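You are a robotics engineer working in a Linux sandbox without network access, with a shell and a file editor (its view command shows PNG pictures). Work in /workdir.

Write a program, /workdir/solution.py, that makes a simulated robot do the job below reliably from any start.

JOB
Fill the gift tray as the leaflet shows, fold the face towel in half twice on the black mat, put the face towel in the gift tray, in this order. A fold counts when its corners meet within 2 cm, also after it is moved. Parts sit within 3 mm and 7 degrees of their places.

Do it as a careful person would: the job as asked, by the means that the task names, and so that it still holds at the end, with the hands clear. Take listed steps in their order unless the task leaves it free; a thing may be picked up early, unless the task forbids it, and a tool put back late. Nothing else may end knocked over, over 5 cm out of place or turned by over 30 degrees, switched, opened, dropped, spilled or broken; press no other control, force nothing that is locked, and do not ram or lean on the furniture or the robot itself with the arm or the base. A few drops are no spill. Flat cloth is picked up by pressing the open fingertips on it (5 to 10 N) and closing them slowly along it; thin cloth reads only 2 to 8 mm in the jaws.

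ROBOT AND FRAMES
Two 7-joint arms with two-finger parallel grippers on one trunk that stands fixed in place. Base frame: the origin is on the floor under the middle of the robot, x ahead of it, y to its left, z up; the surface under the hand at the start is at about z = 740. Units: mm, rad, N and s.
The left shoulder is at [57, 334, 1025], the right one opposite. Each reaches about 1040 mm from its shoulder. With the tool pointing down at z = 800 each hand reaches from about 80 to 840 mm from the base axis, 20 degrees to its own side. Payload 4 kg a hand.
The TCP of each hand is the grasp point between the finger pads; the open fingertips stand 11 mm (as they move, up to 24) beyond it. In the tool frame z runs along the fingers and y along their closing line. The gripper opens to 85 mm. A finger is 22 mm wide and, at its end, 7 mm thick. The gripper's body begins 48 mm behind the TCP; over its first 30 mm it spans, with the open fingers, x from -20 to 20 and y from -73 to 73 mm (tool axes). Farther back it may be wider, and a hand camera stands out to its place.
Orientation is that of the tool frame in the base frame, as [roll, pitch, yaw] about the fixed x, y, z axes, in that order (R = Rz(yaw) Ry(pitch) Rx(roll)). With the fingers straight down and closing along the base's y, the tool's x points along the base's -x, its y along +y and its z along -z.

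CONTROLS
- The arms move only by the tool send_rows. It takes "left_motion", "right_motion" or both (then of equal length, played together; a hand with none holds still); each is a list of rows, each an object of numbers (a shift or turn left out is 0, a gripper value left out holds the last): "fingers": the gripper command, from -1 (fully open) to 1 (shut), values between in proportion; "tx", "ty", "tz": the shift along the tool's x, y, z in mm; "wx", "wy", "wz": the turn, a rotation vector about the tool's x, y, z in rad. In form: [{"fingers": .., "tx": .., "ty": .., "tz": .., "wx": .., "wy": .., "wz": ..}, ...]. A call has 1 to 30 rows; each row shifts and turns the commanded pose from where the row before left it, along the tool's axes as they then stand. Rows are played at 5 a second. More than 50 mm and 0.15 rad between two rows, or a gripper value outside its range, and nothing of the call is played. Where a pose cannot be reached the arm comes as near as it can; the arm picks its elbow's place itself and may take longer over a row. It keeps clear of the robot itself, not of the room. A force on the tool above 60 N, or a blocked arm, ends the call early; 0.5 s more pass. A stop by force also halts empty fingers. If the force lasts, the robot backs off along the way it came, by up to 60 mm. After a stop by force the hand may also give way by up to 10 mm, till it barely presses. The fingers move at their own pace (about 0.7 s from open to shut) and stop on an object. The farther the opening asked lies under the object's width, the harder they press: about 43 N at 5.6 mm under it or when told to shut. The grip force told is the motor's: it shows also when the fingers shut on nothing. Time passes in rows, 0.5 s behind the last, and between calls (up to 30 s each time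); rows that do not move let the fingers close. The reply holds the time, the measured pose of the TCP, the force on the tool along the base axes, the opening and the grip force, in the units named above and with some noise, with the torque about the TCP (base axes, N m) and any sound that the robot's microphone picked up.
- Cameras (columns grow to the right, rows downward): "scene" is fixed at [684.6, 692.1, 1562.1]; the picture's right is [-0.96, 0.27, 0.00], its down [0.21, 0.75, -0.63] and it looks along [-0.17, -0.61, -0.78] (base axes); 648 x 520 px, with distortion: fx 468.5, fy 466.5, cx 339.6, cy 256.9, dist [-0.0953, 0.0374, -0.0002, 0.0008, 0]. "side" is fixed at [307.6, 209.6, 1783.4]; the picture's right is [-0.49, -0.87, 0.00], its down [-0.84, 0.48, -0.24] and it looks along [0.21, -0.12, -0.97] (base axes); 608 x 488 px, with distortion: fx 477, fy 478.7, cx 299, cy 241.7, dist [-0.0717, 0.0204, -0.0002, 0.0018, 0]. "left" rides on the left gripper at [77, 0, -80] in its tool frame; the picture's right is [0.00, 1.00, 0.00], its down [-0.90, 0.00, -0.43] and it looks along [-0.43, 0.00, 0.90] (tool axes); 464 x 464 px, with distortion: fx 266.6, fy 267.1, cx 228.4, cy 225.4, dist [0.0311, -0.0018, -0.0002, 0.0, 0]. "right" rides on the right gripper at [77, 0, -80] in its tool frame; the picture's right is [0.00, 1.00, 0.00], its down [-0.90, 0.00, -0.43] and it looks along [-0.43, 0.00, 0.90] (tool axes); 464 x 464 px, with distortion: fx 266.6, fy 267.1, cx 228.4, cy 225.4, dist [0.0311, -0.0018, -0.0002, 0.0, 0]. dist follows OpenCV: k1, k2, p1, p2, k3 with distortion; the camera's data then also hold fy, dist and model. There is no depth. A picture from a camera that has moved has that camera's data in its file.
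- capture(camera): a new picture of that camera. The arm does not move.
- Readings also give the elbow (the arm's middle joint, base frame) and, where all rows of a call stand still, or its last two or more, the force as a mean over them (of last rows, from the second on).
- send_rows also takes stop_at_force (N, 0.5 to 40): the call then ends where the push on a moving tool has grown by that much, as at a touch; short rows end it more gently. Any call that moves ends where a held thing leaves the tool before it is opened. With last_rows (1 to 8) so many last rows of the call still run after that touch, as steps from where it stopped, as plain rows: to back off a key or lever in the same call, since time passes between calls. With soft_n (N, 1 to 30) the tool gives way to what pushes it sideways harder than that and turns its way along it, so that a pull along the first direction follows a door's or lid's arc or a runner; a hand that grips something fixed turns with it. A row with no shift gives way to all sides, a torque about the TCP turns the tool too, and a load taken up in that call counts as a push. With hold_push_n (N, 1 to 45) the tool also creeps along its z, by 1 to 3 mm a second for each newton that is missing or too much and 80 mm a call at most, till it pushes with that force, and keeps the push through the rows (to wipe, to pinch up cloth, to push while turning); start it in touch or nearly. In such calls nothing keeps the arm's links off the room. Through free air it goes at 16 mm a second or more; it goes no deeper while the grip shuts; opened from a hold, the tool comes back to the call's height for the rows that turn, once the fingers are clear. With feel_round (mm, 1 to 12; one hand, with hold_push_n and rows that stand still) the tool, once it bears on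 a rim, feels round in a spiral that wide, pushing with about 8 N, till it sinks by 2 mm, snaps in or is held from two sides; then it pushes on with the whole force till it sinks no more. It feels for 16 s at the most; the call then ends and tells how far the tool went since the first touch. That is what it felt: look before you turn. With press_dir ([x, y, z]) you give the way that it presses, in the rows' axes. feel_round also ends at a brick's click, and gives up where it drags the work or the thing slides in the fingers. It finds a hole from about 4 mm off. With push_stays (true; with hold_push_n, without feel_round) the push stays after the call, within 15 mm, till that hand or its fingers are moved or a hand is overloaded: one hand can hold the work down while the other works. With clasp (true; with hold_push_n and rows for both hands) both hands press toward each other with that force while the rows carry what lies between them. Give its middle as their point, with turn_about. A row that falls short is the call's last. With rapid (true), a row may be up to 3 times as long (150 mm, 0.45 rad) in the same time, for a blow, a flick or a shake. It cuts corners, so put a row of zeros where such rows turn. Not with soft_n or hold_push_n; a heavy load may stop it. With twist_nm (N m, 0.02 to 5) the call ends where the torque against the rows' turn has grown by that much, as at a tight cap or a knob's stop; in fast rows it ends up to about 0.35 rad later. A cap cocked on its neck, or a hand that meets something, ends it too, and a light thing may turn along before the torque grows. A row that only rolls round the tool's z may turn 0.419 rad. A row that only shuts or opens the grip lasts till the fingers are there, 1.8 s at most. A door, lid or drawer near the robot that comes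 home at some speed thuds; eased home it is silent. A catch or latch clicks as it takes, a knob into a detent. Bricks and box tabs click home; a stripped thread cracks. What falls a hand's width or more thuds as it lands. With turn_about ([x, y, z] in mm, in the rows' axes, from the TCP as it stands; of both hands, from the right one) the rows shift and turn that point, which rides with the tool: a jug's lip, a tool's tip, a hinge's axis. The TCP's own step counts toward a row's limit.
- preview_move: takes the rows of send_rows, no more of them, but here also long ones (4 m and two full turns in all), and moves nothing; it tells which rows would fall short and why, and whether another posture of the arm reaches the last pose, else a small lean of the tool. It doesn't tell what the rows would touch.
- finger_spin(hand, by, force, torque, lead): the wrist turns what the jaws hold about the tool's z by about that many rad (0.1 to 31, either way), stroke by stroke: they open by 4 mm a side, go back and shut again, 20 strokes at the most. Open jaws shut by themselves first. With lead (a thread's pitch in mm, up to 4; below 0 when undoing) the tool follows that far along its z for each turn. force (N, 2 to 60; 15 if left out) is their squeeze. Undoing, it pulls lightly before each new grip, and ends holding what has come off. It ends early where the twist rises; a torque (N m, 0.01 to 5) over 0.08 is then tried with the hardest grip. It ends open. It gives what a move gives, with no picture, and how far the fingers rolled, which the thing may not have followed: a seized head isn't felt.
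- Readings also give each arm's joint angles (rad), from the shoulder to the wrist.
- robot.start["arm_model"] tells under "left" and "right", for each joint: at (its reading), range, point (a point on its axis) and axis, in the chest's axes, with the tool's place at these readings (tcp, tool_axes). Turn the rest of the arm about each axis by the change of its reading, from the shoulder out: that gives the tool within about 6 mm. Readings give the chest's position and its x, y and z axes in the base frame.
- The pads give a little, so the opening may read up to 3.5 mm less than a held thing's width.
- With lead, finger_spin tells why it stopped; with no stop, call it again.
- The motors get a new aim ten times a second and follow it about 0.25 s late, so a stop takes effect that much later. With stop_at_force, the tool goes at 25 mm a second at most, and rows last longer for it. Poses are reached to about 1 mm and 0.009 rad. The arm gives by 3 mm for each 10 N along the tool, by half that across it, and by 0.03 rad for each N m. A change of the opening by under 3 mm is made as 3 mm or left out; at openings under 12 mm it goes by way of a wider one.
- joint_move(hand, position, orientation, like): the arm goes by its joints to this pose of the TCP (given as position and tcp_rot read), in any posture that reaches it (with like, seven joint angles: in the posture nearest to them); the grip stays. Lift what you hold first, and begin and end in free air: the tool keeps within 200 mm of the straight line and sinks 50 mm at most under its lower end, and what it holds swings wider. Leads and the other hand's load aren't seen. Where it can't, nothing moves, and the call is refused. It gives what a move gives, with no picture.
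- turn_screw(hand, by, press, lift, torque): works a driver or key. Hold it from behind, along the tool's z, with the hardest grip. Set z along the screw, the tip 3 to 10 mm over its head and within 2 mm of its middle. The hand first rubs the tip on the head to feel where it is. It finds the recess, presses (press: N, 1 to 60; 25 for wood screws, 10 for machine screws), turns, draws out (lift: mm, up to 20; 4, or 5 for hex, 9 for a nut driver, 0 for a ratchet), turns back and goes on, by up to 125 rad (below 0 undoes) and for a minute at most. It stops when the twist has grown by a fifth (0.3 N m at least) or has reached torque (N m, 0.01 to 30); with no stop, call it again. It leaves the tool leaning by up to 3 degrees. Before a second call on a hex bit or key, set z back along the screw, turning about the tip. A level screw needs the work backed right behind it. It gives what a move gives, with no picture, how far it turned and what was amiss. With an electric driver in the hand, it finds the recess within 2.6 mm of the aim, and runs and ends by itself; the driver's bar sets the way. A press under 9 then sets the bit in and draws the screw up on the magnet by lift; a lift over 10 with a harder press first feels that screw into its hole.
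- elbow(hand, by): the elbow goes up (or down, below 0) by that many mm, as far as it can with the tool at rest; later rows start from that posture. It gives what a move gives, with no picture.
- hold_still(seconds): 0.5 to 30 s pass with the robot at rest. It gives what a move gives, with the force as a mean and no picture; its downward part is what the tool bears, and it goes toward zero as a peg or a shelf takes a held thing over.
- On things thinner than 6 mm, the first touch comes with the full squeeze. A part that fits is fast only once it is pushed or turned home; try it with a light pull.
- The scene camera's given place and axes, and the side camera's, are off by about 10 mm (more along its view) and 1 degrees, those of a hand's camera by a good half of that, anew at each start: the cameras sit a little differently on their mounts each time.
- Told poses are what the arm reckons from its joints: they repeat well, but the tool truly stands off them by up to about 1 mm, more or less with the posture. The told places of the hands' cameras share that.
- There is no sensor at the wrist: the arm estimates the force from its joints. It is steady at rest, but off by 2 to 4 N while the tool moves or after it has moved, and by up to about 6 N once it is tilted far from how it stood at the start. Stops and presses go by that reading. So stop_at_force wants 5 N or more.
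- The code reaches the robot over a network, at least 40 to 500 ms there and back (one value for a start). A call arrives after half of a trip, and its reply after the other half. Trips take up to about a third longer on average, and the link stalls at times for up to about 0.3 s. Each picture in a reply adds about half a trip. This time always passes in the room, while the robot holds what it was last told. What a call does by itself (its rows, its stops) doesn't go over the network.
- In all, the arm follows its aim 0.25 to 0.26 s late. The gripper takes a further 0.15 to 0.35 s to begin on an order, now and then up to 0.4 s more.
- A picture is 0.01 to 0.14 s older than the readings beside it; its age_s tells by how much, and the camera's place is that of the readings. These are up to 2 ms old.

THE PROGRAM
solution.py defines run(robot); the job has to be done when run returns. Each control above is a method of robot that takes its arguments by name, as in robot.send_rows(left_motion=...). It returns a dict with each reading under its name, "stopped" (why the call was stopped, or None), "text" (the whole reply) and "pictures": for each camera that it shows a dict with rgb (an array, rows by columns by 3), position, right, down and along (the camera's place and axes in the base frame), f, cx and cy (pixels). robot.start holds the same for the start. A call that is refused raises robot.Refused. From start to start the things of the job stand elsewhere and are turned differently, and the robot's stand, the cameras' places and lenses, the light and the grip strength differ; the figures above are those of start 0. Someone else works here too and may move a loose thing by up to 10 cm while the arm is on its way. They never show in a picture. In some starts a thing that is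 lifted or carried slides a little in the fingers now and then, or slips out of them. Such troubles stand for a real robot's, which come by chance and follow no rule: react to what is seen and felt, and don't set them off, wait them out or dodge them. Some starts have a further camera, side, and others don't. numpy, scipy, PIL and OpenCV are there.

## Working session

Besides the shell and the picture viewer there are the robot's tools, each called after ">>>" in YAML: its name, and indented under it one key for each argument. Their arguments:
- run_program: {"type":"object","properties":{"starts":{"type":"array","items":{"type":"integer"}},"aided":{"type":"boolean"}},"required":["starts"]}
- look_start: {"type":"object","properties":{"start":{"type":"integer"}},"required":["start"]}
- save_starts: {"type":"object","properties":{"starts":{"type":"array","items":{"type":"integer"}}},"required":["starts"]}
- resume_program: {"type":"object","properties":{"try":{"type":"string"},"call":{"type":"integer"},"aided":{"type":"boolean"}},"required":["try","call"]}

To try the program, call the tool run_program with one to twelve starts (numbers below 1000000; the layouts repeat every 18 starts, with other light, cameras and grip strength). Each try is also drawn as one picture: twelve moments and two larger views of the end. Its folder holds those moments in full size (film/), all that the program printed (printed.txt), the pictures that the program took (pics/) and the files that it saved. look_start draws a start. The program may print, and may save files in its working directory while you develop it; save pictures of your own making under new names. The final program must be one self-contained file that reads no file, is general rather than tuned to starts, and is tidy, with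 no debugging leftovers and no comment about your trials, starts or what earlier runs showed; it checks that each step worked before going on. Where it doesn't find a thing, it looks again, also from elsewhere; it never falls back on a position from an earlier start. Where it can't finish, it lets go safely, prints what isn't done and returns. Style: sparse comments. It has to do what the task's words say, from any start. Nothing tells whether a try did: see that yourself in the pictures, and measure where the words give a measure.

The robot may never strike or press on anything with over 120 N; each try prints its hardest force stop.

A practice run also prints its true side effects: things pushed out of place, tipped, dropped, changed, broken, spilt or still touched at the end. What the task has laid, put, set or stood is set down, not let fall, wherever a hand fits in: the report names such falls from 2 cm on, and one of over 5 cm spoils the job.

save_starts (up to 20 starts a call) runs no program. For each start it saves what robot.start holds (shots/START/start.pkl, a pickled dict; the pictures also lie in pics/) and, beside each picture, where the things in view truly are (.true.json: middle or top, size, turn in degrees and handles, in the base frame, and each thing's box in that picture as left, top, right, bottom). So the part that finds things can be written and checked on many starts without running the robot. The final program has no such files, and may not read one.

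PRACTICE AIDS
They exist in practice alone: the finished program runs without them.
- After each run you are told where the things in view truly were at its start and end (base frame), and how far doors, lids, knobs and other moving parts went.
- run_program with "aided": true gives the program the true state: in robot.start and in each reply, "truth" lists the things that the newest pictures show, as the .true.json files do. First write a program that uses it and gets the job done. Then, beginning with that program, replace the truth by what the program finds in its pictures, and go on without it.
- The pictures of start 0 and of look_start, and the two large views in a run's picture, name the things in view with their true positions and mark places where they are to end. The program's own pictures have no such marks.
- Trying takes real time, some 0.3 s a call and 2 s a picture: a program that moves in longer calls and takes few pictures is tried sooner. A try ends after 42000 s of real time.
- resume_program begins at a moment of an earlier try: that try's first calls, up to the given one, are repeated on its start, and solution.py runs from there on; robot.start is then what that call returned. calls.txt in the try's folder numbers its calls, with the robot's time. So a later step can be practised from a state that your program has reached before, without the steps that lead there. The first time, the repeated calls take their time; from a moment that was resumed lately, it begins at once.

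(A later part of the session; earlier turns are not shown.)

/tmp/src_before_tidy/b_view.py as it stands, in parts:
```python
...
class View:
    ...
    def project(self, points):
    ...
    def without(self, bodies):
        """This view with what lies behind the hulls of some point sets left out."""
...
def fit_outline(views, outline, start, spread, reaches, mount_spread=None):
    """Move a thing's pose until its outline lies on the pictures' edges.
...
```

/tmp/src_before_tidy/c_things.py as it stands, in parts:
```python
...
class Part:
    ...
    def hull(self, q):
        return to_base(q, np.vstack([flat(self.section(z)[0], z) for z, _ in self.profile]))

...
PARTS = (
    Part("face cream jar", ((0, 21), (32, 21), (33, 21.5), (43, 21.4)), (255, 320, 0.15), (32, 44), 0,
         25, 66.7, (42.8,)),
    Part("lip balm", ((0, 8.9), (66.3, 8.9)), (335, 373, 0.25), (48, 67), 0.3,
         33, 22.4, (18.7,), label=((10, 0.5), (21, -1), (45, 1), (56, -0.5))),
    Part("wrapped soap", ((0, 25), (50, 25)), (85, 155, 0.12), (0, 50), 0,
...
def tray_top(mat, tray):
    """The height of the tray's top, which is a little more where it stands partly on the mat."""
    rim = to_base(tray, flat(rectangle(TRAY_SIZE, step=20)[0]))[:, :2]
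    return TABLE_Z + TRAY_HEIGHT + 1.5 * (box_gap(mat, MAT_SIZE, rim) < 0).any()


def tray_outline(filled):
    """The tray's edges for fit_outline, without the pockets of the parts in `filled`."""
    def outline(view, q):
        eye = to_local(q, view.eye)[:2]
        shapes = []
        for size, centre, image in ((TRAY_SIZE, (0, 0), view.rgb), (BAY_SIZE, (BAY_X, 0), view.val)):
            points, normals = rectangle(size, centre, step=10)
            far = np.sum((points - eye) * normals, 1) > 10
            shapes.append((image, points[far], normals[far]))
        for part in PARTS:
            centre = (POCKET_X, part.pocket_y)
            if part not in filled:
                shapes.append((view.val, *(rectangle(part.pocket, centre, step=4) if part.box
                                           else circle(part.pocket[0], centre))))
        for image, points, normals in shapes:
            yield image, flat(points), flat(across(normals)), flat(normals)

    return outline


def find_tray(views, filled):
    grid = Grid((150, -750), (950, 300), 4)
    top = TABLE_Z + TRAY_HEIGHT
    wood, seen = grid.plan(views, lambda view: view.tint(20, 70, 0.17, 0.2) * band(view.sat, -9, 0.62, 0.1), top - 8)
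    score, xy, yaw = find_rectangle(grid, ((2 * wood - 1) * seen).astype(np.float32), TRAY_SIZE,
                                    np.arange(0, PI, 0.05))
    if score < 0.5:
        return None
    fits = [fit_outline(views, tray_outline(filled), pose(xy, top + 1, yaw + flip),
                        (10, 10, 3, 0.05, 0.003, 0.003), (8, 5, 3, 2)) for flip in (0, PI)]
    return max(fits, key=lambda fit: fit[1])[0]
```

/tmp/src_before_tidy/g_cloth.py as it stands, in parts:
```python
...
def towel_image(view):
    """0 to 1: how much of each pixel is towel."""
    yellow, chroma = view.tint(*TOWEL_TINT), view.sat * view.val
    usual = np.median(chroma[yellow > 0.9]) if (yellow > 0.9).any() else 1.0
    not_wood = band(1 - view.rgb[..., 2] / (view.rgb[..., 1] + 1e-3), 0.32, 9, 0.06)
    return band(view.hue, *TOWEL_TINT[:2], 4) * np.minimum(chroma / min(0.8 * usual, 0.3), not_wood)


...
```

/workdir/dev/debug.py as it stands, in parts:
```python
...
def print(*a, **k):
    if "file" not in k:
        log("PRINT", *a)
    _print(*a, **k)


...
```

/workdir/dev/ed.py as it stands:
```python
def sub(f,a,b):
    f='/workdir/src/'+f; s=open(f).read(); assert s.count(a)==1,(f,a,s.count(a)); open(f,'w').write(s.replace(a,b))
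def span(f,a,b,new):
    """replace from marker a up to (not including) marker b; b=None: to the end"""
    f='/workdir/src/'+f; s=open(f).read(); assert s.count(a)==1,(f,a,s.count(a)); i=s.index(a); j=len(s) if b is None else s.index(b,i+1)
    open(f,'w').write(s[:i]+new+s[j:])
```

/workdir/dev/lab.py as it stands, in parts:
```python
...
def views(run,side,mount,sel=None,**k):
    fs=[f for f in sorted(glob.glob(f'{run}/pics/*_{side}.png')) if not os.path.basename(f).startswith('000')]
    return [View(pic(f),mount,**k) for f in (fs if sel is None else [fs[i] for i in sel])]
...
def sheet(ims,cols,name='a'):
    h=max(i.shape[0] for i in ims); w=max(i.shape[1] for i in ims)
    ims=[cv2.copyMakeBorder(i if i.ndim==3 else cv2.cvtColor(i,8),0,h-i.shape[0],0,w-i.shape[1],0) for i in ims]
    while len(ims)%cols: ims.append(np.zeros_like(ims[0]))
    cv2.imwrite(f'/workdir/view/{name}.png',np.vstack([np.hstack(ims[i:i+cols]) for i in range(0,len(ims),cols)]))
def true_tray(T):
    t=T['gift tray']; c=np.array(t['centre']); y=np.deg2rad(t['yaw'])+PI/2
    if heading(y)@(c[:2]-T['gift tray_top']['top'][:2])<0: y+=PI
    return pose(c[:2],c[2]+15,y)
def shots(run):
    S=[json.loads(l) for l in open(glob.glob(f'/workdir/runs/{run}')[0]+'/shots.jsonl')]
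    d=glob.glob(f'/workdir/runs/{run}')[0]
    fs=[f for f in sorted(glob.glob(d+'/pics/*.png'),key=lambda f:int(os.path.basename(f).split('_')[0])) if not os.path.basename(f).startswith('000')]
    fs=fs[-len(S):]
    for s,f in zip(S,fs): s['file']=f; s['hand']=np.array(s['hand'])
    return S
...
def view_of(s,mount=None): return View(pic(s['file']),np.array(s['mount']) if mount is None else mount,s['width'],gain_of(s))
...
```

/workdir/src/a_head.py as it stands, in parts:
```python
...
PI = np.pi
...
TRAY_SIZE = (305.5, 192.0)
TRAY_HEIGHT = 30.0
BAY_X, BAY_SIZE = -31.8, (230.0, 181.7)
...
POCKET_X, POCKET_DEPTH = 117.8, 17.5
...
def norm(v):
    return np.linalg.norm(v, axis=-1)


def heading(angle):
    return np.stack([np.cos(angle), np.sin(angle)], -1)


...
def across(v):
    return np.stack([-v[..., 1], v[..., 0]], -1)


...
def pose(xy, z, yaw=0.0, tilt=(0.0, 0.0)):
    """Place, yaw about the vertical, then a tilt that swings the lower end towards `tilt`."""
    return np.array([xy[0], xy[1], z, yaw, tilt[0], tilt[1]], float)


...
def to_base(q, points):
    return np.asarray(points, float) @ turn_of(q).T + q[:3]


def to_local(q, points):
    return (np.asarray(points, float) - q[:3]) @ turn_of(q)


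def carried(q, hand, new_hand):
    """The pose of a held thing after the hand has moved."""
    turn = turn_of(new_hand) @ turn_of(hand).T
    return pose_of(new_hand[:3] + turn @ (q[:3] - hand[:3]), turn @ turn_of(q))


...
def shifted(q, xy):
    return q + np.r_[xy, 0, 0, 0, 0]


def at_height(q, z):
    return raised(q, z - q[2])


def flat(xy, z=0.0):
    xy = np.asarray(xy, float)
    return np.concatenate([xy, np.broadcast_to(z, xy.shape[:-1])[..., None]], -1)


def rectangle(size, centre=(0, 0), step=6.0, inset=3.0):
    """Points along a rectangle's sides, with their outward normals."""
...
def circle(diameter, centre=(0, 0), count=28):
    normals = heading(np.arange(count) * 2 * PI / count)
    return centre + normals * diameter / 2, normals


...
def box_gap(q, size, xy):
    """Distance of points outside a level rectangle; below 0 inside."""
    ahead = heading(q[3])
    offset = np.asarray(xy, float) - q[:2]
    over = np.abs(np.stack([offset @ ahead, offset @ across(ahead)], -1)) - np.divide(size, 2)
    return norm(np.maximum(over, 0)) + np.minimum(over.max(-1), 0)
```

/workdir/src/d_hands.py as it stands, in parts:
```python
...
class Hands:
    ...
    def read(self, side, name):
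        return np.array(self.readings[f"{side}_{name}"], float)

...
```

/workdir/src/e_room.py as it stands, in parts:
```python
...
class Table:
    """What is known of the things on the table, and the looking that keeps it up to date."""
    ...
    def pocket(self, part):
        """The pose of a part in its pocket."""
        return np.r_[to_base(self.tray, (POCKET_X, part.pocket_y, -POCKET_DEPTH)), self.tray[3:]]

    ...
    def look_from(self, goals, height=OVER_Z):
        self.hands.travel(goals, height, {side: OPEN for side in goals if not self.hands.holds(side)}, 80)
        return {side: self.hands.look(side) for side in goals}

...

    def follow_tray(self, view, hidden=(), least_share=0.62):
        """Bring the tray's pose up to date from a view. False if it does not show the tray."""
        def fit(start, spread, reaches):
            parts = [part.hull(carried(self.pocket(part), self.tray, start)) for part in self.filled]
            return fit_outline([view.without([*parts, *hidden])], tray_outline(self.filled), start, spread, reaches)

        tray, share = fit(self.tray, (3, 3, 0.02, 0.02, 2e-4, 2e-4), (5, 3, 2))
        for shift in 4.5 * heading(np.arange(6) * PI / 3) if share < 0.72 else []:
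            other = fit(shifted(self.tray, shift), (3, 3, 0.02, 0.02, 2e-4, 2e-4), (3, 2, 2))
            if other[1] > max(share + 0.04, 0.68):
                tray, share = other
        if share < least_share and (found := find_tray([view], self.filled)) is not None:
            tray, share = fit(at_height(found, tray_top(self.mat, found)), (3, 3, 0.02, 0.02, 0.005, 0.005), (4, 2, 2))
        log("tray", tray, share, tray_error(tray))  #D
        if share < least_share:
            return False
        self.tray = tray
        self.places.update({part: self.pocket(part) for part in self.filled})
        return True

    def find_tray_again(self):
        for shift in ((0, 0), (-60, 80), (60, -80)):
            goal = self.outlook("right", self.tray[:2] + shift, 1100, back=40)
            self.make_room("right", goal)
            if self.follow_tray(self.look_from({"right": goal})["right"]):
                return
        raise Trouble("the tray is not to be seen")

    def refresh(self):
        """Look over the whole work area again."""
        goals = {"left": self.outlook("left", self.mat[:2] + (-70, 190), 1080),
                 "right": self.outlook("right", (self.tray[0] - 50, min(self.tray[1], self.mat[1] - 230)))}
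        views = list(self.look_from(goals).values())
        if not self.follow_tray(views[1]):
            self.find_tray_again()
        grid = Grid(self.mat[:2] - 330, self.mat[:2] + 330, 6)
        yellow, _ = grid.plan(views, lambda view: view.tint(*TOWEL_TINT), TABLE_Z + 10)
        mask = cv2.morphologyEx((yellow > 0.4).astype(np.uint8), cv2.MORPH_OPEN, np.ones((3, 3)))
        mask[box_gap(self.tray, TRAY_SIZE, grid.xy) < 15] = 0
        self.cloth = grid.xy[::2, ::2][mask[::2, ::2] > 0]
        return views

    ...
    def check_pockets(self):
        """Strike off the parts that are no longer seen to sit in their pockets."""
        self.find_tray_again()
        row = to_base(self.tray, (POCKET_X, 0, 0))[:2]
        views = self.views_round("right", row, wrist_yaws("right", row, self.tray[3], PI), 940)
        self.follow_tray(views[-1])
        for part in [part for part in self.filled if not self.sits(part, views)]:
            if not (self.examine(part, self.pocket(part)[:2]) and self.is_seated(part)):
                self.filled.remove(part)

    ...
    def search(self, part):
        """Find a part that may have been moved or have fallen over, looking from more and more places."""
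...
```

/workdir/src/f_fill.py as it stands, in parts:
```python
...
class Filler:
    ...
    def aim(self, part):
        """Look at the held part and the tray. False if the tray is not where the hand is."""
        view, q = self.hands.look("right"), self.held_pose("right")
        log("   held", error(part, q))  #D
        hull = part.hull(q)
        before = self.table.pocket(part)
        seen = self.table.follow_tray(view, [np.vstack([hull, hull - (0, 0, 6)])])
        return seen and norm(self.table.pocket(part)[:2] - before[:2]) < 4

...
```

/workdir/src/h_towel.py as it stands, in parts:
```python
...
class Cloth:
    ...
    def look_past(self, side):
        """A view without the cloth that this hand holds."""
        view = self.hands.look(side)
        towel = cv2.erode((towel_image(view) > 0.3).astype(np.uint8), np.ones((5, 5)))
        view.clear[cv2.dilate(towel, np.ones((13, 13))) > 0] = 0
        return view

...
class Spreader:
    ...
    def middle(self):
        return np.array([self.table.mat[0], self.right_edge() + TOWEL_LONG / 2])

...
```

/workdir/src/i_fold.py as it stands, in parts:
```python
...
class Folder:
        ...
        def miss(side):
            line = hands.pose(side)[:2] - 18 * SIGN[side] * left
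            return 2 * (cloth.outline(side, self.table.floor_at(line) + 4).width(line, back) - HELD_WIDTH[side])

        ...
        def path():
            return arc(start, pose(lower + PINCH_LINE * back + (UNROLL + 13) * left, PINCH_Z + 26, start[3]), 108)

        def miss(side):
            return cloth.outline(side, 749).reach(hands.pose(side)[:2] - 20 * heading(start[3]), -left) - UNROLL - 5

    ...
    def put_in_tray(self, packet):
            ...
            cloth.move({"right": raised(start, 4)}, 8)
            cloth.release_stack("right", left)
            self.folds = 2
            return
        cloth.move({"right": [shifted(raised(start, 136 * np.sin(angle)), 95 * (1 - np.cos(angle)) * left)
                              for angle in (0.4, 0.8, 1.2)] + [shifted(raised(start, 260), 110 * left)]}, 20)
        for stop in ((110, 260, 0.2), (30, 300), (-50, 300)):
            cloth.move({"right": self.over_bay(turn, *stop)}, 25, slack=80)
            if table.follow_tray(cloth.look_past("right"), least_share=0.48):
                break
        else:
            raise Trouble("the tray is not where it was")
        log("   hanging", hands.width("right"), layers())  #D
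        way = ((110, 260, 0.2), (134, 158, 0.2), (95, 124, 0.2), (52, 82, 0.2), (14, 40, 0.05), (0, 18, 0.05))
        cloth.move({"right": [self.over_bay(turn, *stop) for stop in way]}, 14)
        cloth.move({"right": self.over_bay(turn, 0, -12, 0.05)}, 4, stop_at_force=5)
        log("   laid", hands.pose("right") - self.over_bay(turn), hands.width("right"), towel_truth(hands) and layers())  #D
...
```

View /workdir/view/a.png

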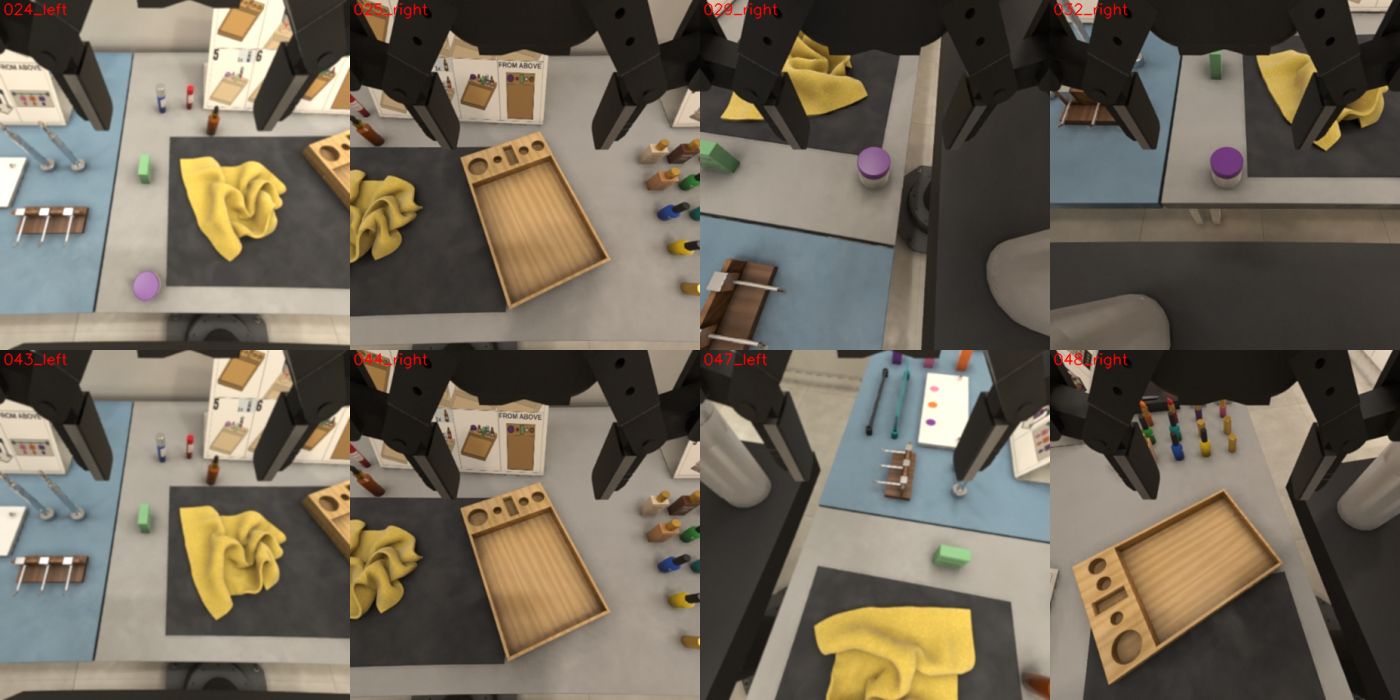

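```bash
cd /workdir && cat > dev/t_drop.py <<'EOF'
import glob,re,json,numpy as np
for d in sorted(glob.glob('runs/0*')):
    try: L=open(d+'/log.txt').read().split('\n'); M=open(d+'/moves.txt').read().split('\n'); S=[json.loads(l) for l in open(d+'/shots.jsonl')]
    except Exception: continue
    for l in L:
        m=re.match(r'\s*([\d.]+) PRINT (.*): it slipped',l)
        if m and 'towel' not in m[2]:
            t=float(m[1]); mv=[x for x in M if x and abs(float(x.split()[1])-t)<0.06]
            if not mv: continue
            p=np.array(re.search(r'\[(.*?)\]',mv[0])[1].split(),float); miss=np.array(re.search(r'miss \[(.*?)\]',mv[0])[1].split(),float)
            s=[s for s in S if s['t']>t][:5]
            if not s or m[2] not in s[-1]['truth']: continue
            T=s[-1]['truth']; c=np.array(T[m[2]]['centre']); mat=T['black mat_top']['top']
            print(d[5:],m[2][:7],'at',(p[:2]-mat[:2]).round(),'dir',(-miss[:2]/np.linalg.norm(miss[:2])).round(1),'moved',(c[:2]-p[:2]).round(),'z',c[2],'tilt',T[m[2]]['tilt'])
EOF
python dev/t_drop.py
```

```text
007_start0 serum b at [169. 127.] dir [-0.9 -0.5] moved [  9. -12.] z 759.0 tilt 83
007_start2 wrapped at [-88. -91.] dir [ 0.9 -0.5] moved [-3.  6.] z 767.0 tilt 0
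008_start1 serum b at [203. 260.] dir [-0.6 -0.8] moved [104.  54.] z 754.0 tilt 90
008_start12 face cr at [120. -62.] dir [-0.2 -1. ] moved [-22.   8.] z 764.0 tilt 0
008_start12 lip bal at [ -43. -281.] dir [-0.6  0.8] moved [-32.   9.] z 755.0 tilt 90
008_start4 serum b at [-55. 218.] dir [-0.1 -1. ] moved [59. 33.] z 754.0 tilt 90
008_start4 serum b at [ -93. -148.] dir [-0. -1.] moved [  45. -101.] z 754.0 tilt 93
009_start4 face cr at [127. 222.] dir [-0.5 -0.8] moved [13. 38.] z 762.0 tilt 0
009_start4 face cr at [ -96. -213.] dir [-0. -1.] moved [-17.  42.] z 764.0 tilt 180
009_start4 wrapped at [-110.  179.] dir [ 0.1 -1. ] moved [11. 81.] z 765.0 tilt 0
009_start4 wrapped at [-98. 210.] dir [ 0. -1.] moved [11. 44.] z 765.0 tilt 0
009_start4 wrapped at [-89. 214.] dir [-0. -1.] moved [ 0. 40.] z 765.0 tilt 0
009_start4 serum b at [ -94. -142.] dir [-0. -1.] moved [27. 55.] z 756.0 tilt 90
009_start9 face cr at [-18. 164.] dir [-0.3 -0.9] moved [35. 64.] z 763.0 tilt 4
009_start9 face cr at [ -98. -168.] dir [-0. -1.] moved [49. 33.] z 763.0 tilt 89
009_start9 face cr at [-94. -77.] dir [-0.7  0.7] moved [-4. 89.] z 763.0 tilt 89
010_start0 lip bal at [-110.   54.] dir [ 0.2 -1. ] moved [-16.  76.] z 775.0 tilt 0
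010_start0 wrapped at [-93. -26.] dir [0.5 0.9] moved [ 1. 23.] z 767.0 tilt 0
010_start0 roll-on at [ -78. -113.] dir [ 0.2 -1. ] moved [-3. 33.] z 782.0 tilt 0
010_start2 roll-on at [  60. -190.] dir [ 0.8 -0.6] moved [-24. -20.] z 758.0 tilt 90
024_start10 face cr at [-116.  289.] dir [ 0.1 -1. ] moved [-15.  14.] z 762.0 tilt 0
024_start10 face cr at [ -78. -107.] dir [ 0.5 -0.9] moved [-8. 37.] z 764.0 tilt 0
024_start11 serum b at [ 36. 224.] dir [-0.5 -0.9] moved [10. 18.] z 784.0 tilt 0
024_start11 serum b at [ 36. 223.] dir [-0.5 -0.9] moved [20. 12.] z 784.0 tilt 0
024_start12 face cr at [ 98. 101.] dir [ 0.2 -1. ] moved [-12.  70.] z 764.0 tilt 0
024_start16 serum b at [-67. 244.] dir [-0.1 -1. ] moved [66.  4.] z 754.0 tilt 90
024_start2 face cr at [-141.  210.] dir [ 0.6 -0.8] moved [-9.  8.] z 764.0 tilt 6
029_start0 roll-on at [ -35. -376.] dir [ 0.2 -1. ] moved [ 29. 113.] z 758.0 tilt 90
029_start1 wrapped at [ -17. -215.] dir [ 0.7 -0.7] moved [-24.  24.] z 767.0 tilt 0
029_start1 serum b at [  65. -335.] dir [ 0.6 -0.8] moved [-17.  22.] z 789.0 tilt 0
029_start10 wrapped at [ -76. -133.] dir [ 0.3 -0.9] moved [-17.  43.] z 767.0 tilt 0
029_start10 wrapped at [  19. -417.] dir [ 0.3 -0.9] moved [-20.  65.] z 771.0 tilt 0
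029_start15 face cr at [ -78. -188.] dir [ 0.2 -1. ] moved [-10.  97.] z 764.0 tilt 0
029_start15 serum b at [-101. -147.] dir [-0.2 -1. ] moved [-34.  73.] z 756.0 tilt 90
029_start2 serum b at [166.  95.] dir [-0.8 -0.6] moved [ 32. -66.] z 754.0 tilt 90
029_start4 face cr at [106. 188.] dir [-0.5 -0.8] moved [70. 79.] z 762.0 tilt 0
029_start9 roll-on at [-100. -233.] dir [ 0. -1.] moved [-52.  79.] z 753.0 tilt 90
029_start9 roll-on at [-101. -228.] dir [ 0.1 -1. ] moved [-3. 46.] z 782.0 tilt 0
029_start9 serum b at [-180.  267.] dir [ 0.2 -1. ] moved [54.  7.] z 754.0 tilt 90
030_start19 face cr at [  17. -210.] dir [ 0.8 -0.6] moved [106. -47.] z 761.0 tilt 89
030_start19 serum b at [195. 248.] dir [-0.6 -0.8] moved [ 23. -51.] z 754.0 tilt 90
030_start19 serum b at [-104. -127.] dir [-0.7  0.7] moved [-1. 56.] z 756.0 tilt 90
030_start24 roll-on at [ 99. 232.] dir [-0.6 -0.8] moved [49. 69.] z 780.0 tilt 0
030_start27 lip bal at [ -98. -264.] dir [-0. -1.] moved [39. 98.] z 751.0 tilt 90
030_start27 lip bal at [ -80. -129.] dir [-0.4  0.9] moved [90.  5.] z 751.0 tilt 90
030_start27 wrapped at [-133. -198.] dir [ 0.3 -1. ] moved [-12.  49.] z 767.0 tilt 0
030_start27 roll-on at [ -98. -261.] dir [-0. -1.] moved [-1. 62.] z 768.0 tilt 66
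030_start27 roll-on at [-103. -141.] dir [ 0. -1.] moved [ 1. 43.] z 782.0 tilt 0
037_start36 face cr at [  40. -310.] dir [ 0.4 -0.9] moved [-11. -12.] z 767.0 tilt 90
037_start36 face cr at [  26. -316.] dir [-0.4  0.9] moved [6. 0.] z 767.0 tilt 90
037_start36 lip bal at [-102.   15.] dir [ 0.2 -1. ] moved [-23.  83.] z 775.0 tilt 0
037_start36 lip bal at [ -27. -219.] dir [ 0.3 -0.9] moved [-13.  38.] z 781.0 tilt 1
037_start36 roll-on at [-87. -53.] dir [ 0.2 -1. ] moved [53. 24.] z 753.0 tilt 90
037_start39 wrapped at [ -25. -333.] dir [ 0.3 -0.9] moved [-21.  72.] z 771.0 tilt 1
037_start39 roll-on at [ -51. -348.] dir [0.5 0.9] moved [ 40. 242.] z 759.0 tilt 90
037_start42 serum b at [-133. -111.] dir [ 0.4 -0.9] moved [-4. 22.] z 786.0 tilt 0
037_start46 lip bal at [  -4. -288.] dir [ 0.4 -0.9] moved [14. 11.] z 756.0 tilt 90
037_start46 serum b at [ -44. -414.] dir [ 0.1 -1. ] moved [-6. 38.] z 790.0 tilt 0
037_start46 serum b at [ -47. -401.] dir [ 0.2 -1. ] moved [-13.  84.] z 760.0 tilt 90
037_start48 serum b at [-126.  225.] dir [ 0.1 -1. ] moved [-1.  1.] z 785.0 tilt 6
037_start50 face cr at [302. 163.] dir [-0.8 -0.5] moved [53. 12.] z 762.0 tilt 0
037_start50 wrapped at [ -87. -116.] dir [ 0.2 -1. ] moved [-46.  36.] z 752.0 tilt 90
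038_start56 serum b at [159.  90.] dir [-0.8 -0.6] moved [ 60. -33.] z 754.0 tilt 90
038_start62 wrapped at [118. 251.] dir [-0.6 -0.8] moved [27. -3.] z 750.0 tilt 90
038_start62 wrapped at [ -58. -107.] dir [ 0.6 -0.8] moved [-57.   8.] z 752.0 tilt 90
038_start62 wrapped at [-110.  -70.] dir [0.2 1. ] moved [ 98. -12.] z 752.0 tilt 90
038_start64 serum b at [ -83. -152.] dir [ 0.1 -1. ] moved [-5. 37.] z 786.0 tilt 0
038_start65 wrapped at [-29. -99.] dir [ 0.8 -0.6] moved [-40.  29.] z 767.0 tilt 0
```

```bash
cd /workdir && cat dev/x_state.py; nproc; ls -d runs/0* | sed 's/runs.//; s/_.*//' | uniq -c | awk '{printf "%s:%s ",$2,$1}'; echo; grep -h " tray \[" runs/037*/log.txt | head -5; cat > /tmp/t2.py <<'EOF'
import glob,re,numpy as np
E=[]
for f in glob.glob('/workdir/runs/0[23]*/log.txt'):
    for l in open(f):
        m=re.match(r'\s*([\d.]+) tray \[.*?\] ([\d.]+) err \[(.*?)\] (\S+)',l)
        if m: E.append([float(m[2]),*map(float,m[3].split()),float(m[4])])
E=np.array(E); e=np.hypot(E[:,1],E[:,2]); print(len(E),np.percentile(e,[50,90,95,99]),np.percentile(E[:,0],[1,5,25,50]))
EOF
python /tmp/t2.py
```

```text
def restored(robot):
    hands = Hands(robot)
    _take_truth(robot.start)
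    for side, mount in {'left': [3.7661254070726677, 5.229456843288414, 0.0726117387864615, -0.009184255899285593, -0.008646810184552827, -0.0009035611939359004], 'right': [3.042113482398296, 2.242539267847649, -4.851147431365017, -0.0029938346377892753, -0.004020230834522994, 0.0030062543643921873]}.items():
        hands.mount[side][:] = mount
    table = Table(hands)
    table.mat, table.tray, table.filled = np.array([574.96, 79.25, 742.0, 0.0, -0.0, -0.0]), np.array([579.34, -205.88, 771.5, 3.48, 0.0, 0.01]), list(PARTS)
    table.places = {part: table.pocket(part) for part in PARTS}
    return hands, table
2
002:1 003:1 004:2 005:4 006:6 007:4 008:6 009:4 010:4 011:1 012:1 013:1 014:1 015:1 016:1 017:1 018:1 019:1 020:1 021:4 024:12 025:1 026:1 027:1 028:1 029:12 030:12 031:1 032:1 033:1 034:1 035:1 036:1 037:12 038:12 039:12 
  34.3 tray [ 573.19 -136.56  771.5     4.78   -0.      0.01] 0.81 err [-0.8 -0.6 -0.5] 0.1
  96.8 tray [ 573.02 -136.71  771.5     4.78   -0.      0.01] 0.78 err [-1.   0.3 -0.5] -0.0
 153.3 tray [ 572.98 -136.59  771.51    4.78   -0.      0.01] 0.81 err [-1.   0.4 -0.5] -0.0
 233.2 tray [ 573.99 -137.12  771.5     4.78   -0.      0.01] 0.81 err [-0.  -0.1 -0.5] 0.0
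 245.4 tray [ 573.5  -136.95  771.5     4.78   -0.      0.01] 0.67 err [-0.5  0.1 -0.5] 0.1
1699 [0.98994949 1.80277564 2.15916606 5.0220911 ] [0.   0.62 0.75 0.81]
```

```bash
cd /workdir && cat > dev/t_tr2.py <<'EOF'
exec(open('/workdir/dev/lab.py').read())
import re
def corpus(runs=('030','037','038'),every=3):
    k=0
    for r in runs:
        for d in sorted(glob.glob(f'/workdir/runs/{r}_*')):
            S=shots(os.path.basename(d)); ts=[float(l.split()[0]) for l in open(d+'/log.txt') if ' tray [' in l]
            for t in ts:
                s=[s for s in S if abs(s['t']-t)<0.06 and s['side']=='right']
                k+=1
                if s and k%every==0: yield os.path.basename(d),s[-1]
def setup(s):
    T=s['truth']; t=Table(None); t.tray=true_tray(T); t.tray[2]=min(t.tray[2],771.5) if t.tray[2]>770.2 else 770; t.mat=pose(T['black mat_top']['top'],742)
    t.tray[2]=tray_top(t.mat,t.tray)
    l=[l for l in open(os.path.dirname(s['file'])+'/../log.txt') if 'calibrated' in l][-1]
    t.tray[4:]=np.array(re.findall(r'\[(.*?)\]',l)[1].split(),float)[4:]
    t.filled=[p for p in PARTS if p.name in T and norm(p.middle(t.pocket(p))-T[p.name]['centre'])<8]
    held=[p.hull(pose(s['hand'][:2],T[p.name]['centre'][2]-p.height/2,s['hand'][3]+PI/2)) for p in PARTS if p.name in T and T[p.name]['centre'][2]>830]
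    held=[np.vstack([h,h-(0,0,6)]) for h in held]
    v=view_of(s); kind='held' if held else 'plain'
    if 'face towel' in T and T['face towel']['top_z']>880:
        towel = cv2.erode((towel_image(v) > 0.3).astype(np.uint8), np.ones((5, 5))); v.clear[cv2.dilate(towel, np.ones((13, 13))) > 0] = 0; kind='hang'
    elif 'face towel' in T and box_gap(t.tray,TRAY_SIZE,np.array(T['face towel']['own_corners'])[:,:2].mean(0))<0: kind='towel'
    return t,v,held,kind
if __name__=='__main__':
    R={}; rng=np.random.default_rng(0); last=[]
    def log(*a): last[:]=a
    for run,s in corpus(every=int(sys.argv[1])):
        t,v,held,kind=setup(s); true=t.tray.copy()
        for off in (0,5,9):
            t.tray=shifted(true,off*heading(rng.uniform(0,7)))
            ok=t.follow_tray([v] if 'views' in Table.follow_tray.__code__.co_varnames else v,held,**({'least_share':0.48} if kind=='hang' else {}))
            e=norm(to_base(t.tray,(POCKET_X,0,0))[:2]-to_base(true,(POCKET_X,0,0))[:2])
            R.setdefault((kind,off),[]).append((ok,e,last[2]))
            if len(sys.argv)>2 and (not ok or e>3.5): print(run,os.path.basename(s['file']),kind,off,ok,round(e,1),round(last[2],2))
    for k in sorted(R):
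        a=np.array(R[k]); ok=a[:,0]>0
        print(k,len(a),'rej',(~ok).sum(),'bad',(a[ok,1]>3.5).sum(),'err',np.percentile(a[ok,1],[50,90]),'share',np.percentile(a[:,2],[0,5,50]))
EOF
time python dev/t_tr2.py 5
```

```text
('hang', 0) 17 rej 0 bad 0 err [1.07 2.08] share [0.62 0.68 0.78]
('hang', 5) 17 rej 0 bad 2 err [1.08 2.96] share [0.68 0.69 0.79]
('hang', 9) 17 rej 2 bad 7 err [3.39 7.64] share [0.35 0.39 0.64]
('held', 0) 34 rej 0 bad 0 err [0.73 1.44] share [0.74 0.76 0.85]
('held', 5) 34 rej 0 bad 0 err [0.75 1.43] share [0.72 0.77 0.84]
('held', 9) 34 rej 26 bad 0 err [0.65 1.19] share [0.   0.   0.24]
('plain', 0) 150 rej 7 bad 4 err [1.12 1.95] share [0.   0.64 0.81]
('plain', 5) 150 rej 6 bad 5 err [1.12 2.  ] share [0.   0.66 0.81]
('plain', 9) 150 rej 26 bad 13 err [1.23 3.53] share [0.   0.17 0.77]
('towel', 0) 39 rej 1 bad 1 err [1.05 1.91] share [0.55 0.64 0.8 ]
('towel', 5) 39 rej 1 bad 3 err [1.1  2.36] share [0.38 0.67 0.78]
('towel', 9) 39 rej 4 bad 12 err [1.41 7.09] share [0.24 0.4  0.7 ]
real	2m30.078s
user	2m29.603s
sys	0m0.411s
```

```bash
cd /workdir && cat > /tmp/e3.py <<'EOF'
exec(open('/workdir/dev/ed.py').read())
span('c_things.py','def tray_outline(filled):','def find_tray(','''def tray_contour(view, q):
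    """Where the tray's wood ends in a view: at the top of its far sides and the foot of its near ones."""
    points, normals = rectangle(TRAY_SIZE, step=10)
    near = np.sum((points - to_local(q, view.eye)[:2]) * normals, 1) < 0
    yield view.rgb[..., 2] - view.rgb[..., 0], flat(points, -TRAY_HEIGHT * near), flat(across(normals)), flat(normals)


def tray_outline(filled):
    """The tray's edges for fit_outline, without the pockets of the parts in `filled`."""
    def outline(view, q):
        yield from tray_contour(view, q)
        points, normals = rectangle(BAY_SIZE, (BAY_X, 0), step=10)
        far = np.sum((points - to_local(q, view.eye)[:2]) * normals, 1) > 10
        shapes = [(points[far], normals[far])]
        for part in PARTS:
            centre = (POCKET_X, part.pocket_y)
            if part not in filled:
                shapes.append(rectangle(part.pocket, centre, step=4) if part.box else circle(part.pocket[0], centre))
        for points, normals in shapes:
            yield view.val, flat(points), flat(across(normals)), flat(normals)

    return outline


''')
span('e_room.py','    def follow_tray(','        log("tray"','''    def follow_tray(self, views, hidden=(), least_share=0.62):
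        """Bring the tray's pose up to date. False if the views do not show the tray."""
        def fit(start, reaches, tilt=2e-4, outline=tray_outline(self.filled)):
            parts = [part.hull(carried(self.pocket(part), self.tray, start)) for part in self.filled]
            return fit_outline([view.without([*parts, *hidden]) for view in views], outline, start,
                               (3, 3, 0.02, 0.02, tilt, tilt), reaches)

        rough = fit(self.tray, (14, 8, 4), outline=tray_contour)[0]
        tray, share = max((fit(start, (3, 2, 2)) for start in (self.tray, rough)), key=lambda item: item[1])
        if share < least_share and (found := find_tray(views, self.filled)) is not None:
            tray, share = fit(at_height(found, tray_top(self.mat, found)), (4, 2, 2), 0.005)
''')
sub('e_room.py','self.follow_tray(self.look_from({"right": goal})["right"])','self.follow_tray([self.look_from({"right": goal})["right"]])')
sub('e_room.py','self.follow_tray(views[1])','self.follow_tray(views[1:])')
sub('e_room.py','self.follow_tray(views[-1])','self.follow_tray(views)')
sub('f_fill.py','self.table.follow_tray(view,','self.table.follow_tray([view],')
sub('f_fill.py','        table.follow_tray(view,','        table.follow_tray([view],')
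sub('i_fold.py','table.follow_tray(cloth.look_past("right"),','table.follow_tray([cloth.look_past("right")],')
EOF
python /tmp/e3.py; time python dev/t_tr2.py 5 v
```

```text
030_start19 385_right.png plain 9 False 9.0 0.6
030_start23 185_right.png plain 0 False 0.0 0.57
030_start23 185_right.png plain 5 False 5.0 0.45
030_start23 185_right.png plain 9 False 9.0 0.47
030_start26 226_right.png plain 0 False 0.0 0.46
030_start26 226_right.png plain 5 False 5.0 0.46
030_start26 226_right.png plain 9 False 9.0 0.46
030_start33 175_right.png held 5 False 5.0 0.61
030_start33 175_right.png held 9 False 9.0 0.32
037_start37 256_right.png plain 5 False 5.0 0.6
037_start37 256_right.png plain 9 False 9.0 0.56
037_start50 297_right.png plain 0 False 0.0 0.6
037_start50 297_right.png plain 5 False 5.0 0.6
037_start50 297_right.png plain 9 False 9.0 0.56
038_start54 1015_right.png towel 9 True 10.4 0.71
038_start55 277_right.png plain 5 False 5.0 0.62
038_start56 046_right.png plain 0 True 3.8 0.9
038_start56 046_right.png plain 5 True 3.8 0.92
038_start56 046_right.png plain 9 True 3.8 0.9
038_start56 199_right.png plain 0 True 4.0 0.83
038_start56 199_right.png plain 5 True 4.0 0.86
038_start56 199_right.png plain 9 True 4.0 0.85
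038_start56 292_right.png plain 0 True 3.9 0.82
038_start56 292_right.png plain 5 True 3.8 0.77
038_start56 292_right.png plain 9 True 3.8 0.75
038_start56 480_right.png towel 0 True 4.1 0.81
038_start56 480_right.png towel 5 True 4.1 0.79
038_start56 480_right.png towel 9 True 4.1 0.82
038_start56 881_right.png plain 0 True 4.4 0.85
038_start56 881_right.png plain 5 True 4.4 0.81
038_start56 881_right.png plain 9 True 4.4 0.82
038_start57 405_right.png held 5 False 5.0 0.56
038_start59 932_right.png towel 9 True 4.9 0.72
038_start63 497_right.png towel 9 True 6.2 0.65
('hang', 0) 17 rej 0 bad 0 err [1.08 1.72] share [0.69 0.7  0.76]
('hang', 5) 17 rej 0 bad 0 err [1.07 1.83] share [0.63 0.64 0.76]
('hang', 9) 17 rej 0 bad 0 err [1.07 1.81] share [0.63 0.67 0.74]
('held', 0) 34 rej 0 bad 0 err [0.84 1.46] share [0.68 0.7  0.83]
('held', 5) 34 rej 2 bad 0 err [0.85 1.38] share [0.56 0.66 0.81]
('held', 9) 34 rej 1 bad 0 err [0.82 1.36] share [0.32 0.67 0.81]
('plain', 0) 150 rej 3 bad 4 err [1.05 2.05] share [0.46 0.66 0.81]
('plain', 5) 150 rej 5 bad 4 err [1.06 2.1 ] share [0.45 0.65 0.81]
('plain', 9) 150 rej 5 bad 4 err [1.07 2.08] share [0.46 0.65 0.8 ]
('towel', 0) 39 rej 0 bad 1 err [1.09 2.04] share [0.64 0.7  0.79]
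('towel', 5) 39 rej 0 bad 1 err [1.08 2.07] share [0.64 0.67 0.79]
('towel', 9) 39 rej 0 bad 4 err [1.18 3.04] share [0.65 0.69 0.77]
real	1m16.050s
user	1m15.734s
sys	0m0.347s
```

```bash
cd /workdir && grep -h "calibrated\| tray \[" runs/038_start56/log.txt | head -5; cat > /tmp/t3.py <<'EOF'
__name__='x'
exec(open('/workdir/dev/t_tr2.py').read())
ims=[]
for run,n in (('030_start23',185),('030_start26',226),('030_start33',175),('037_start50',297),('038_start54',1015),('038_start56',46)):
    s=[s for s in shots(run) if int(os.path.basename(s['file']).split('_')[0])==n][0]
    t,v,held,kind=setup(s); t.follow_tray([v],held,0.3); v=v.without(held+[p.hull(t.pocket(p)) for p in t.filled])
    im=(bgr(v)*(0.6+0.4*v.clear[...,None])).astype(np.uint8)
    for image,points,_,_ in tray_outline(t.filled)(v,t.tray):
        for p in v.project(to_base(t.tray,points)): cv2.circle(im,tuple(p.round().astype(int)),1,(255,0,0),-1)
    ims.append(im)
sheet(ims,3)
EOF
python /tmp/t3.py
```

```text
  31.7 calibrated [423.75 -21.05 742.    -0.    -0.    -0.  ] [ 440.9  -274.01  771.5     0.4    -0.      0.01] 0.9 0.87 [-3.75  2.07 -1.58  0.   -0.    0.  ] [ 0.1   3.36 -9.29  0.   -0.    0.  ]
  46.7 tray [ 440.04 -272.13  771.5     0.4    -0.      0.01] 0.93 err [ 0.   1.9 -0.5] 1.0
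  79.7 tray [ 439.97 -272.23  771.5     0.4    -0.      0.01] 0.9 err [-0.   1.8 -0.5] 1.0
 170.0 tray [ 442.   -274.32  771.5     0.4    -0.      0.01] 0.87 err [ 2.  -0.3 -0.5] 1.0
 183.8 tray [ 442.17 -274.12  771.5     0.4    -0.      0.01] 0.83 err [ 2.2 -0.1 -0.5] 1.0
   0.0 tray [ 579.1  -205.89  771.5     3.48   -0.      0.01] 0.57 
   0.0 tray [ 438.4  -333.14  771.5    -0.3    -0.      0.01] 0.5 
   0.0 tray [ 464.15 -341.67  771.5     4.06    0.      0.01] 0.68 
   0.0 tray [ 459.56 -191.5   771.5     4.07    0.      0.01] 0.6 
   0.0 tray [ 573.31 -135.92  771.5    -1.5    -0.      0.01] 0.57 
   0.0 tray [ 439.79 -272.18  771.5     0.4     0.      0.01] 0.9 
```

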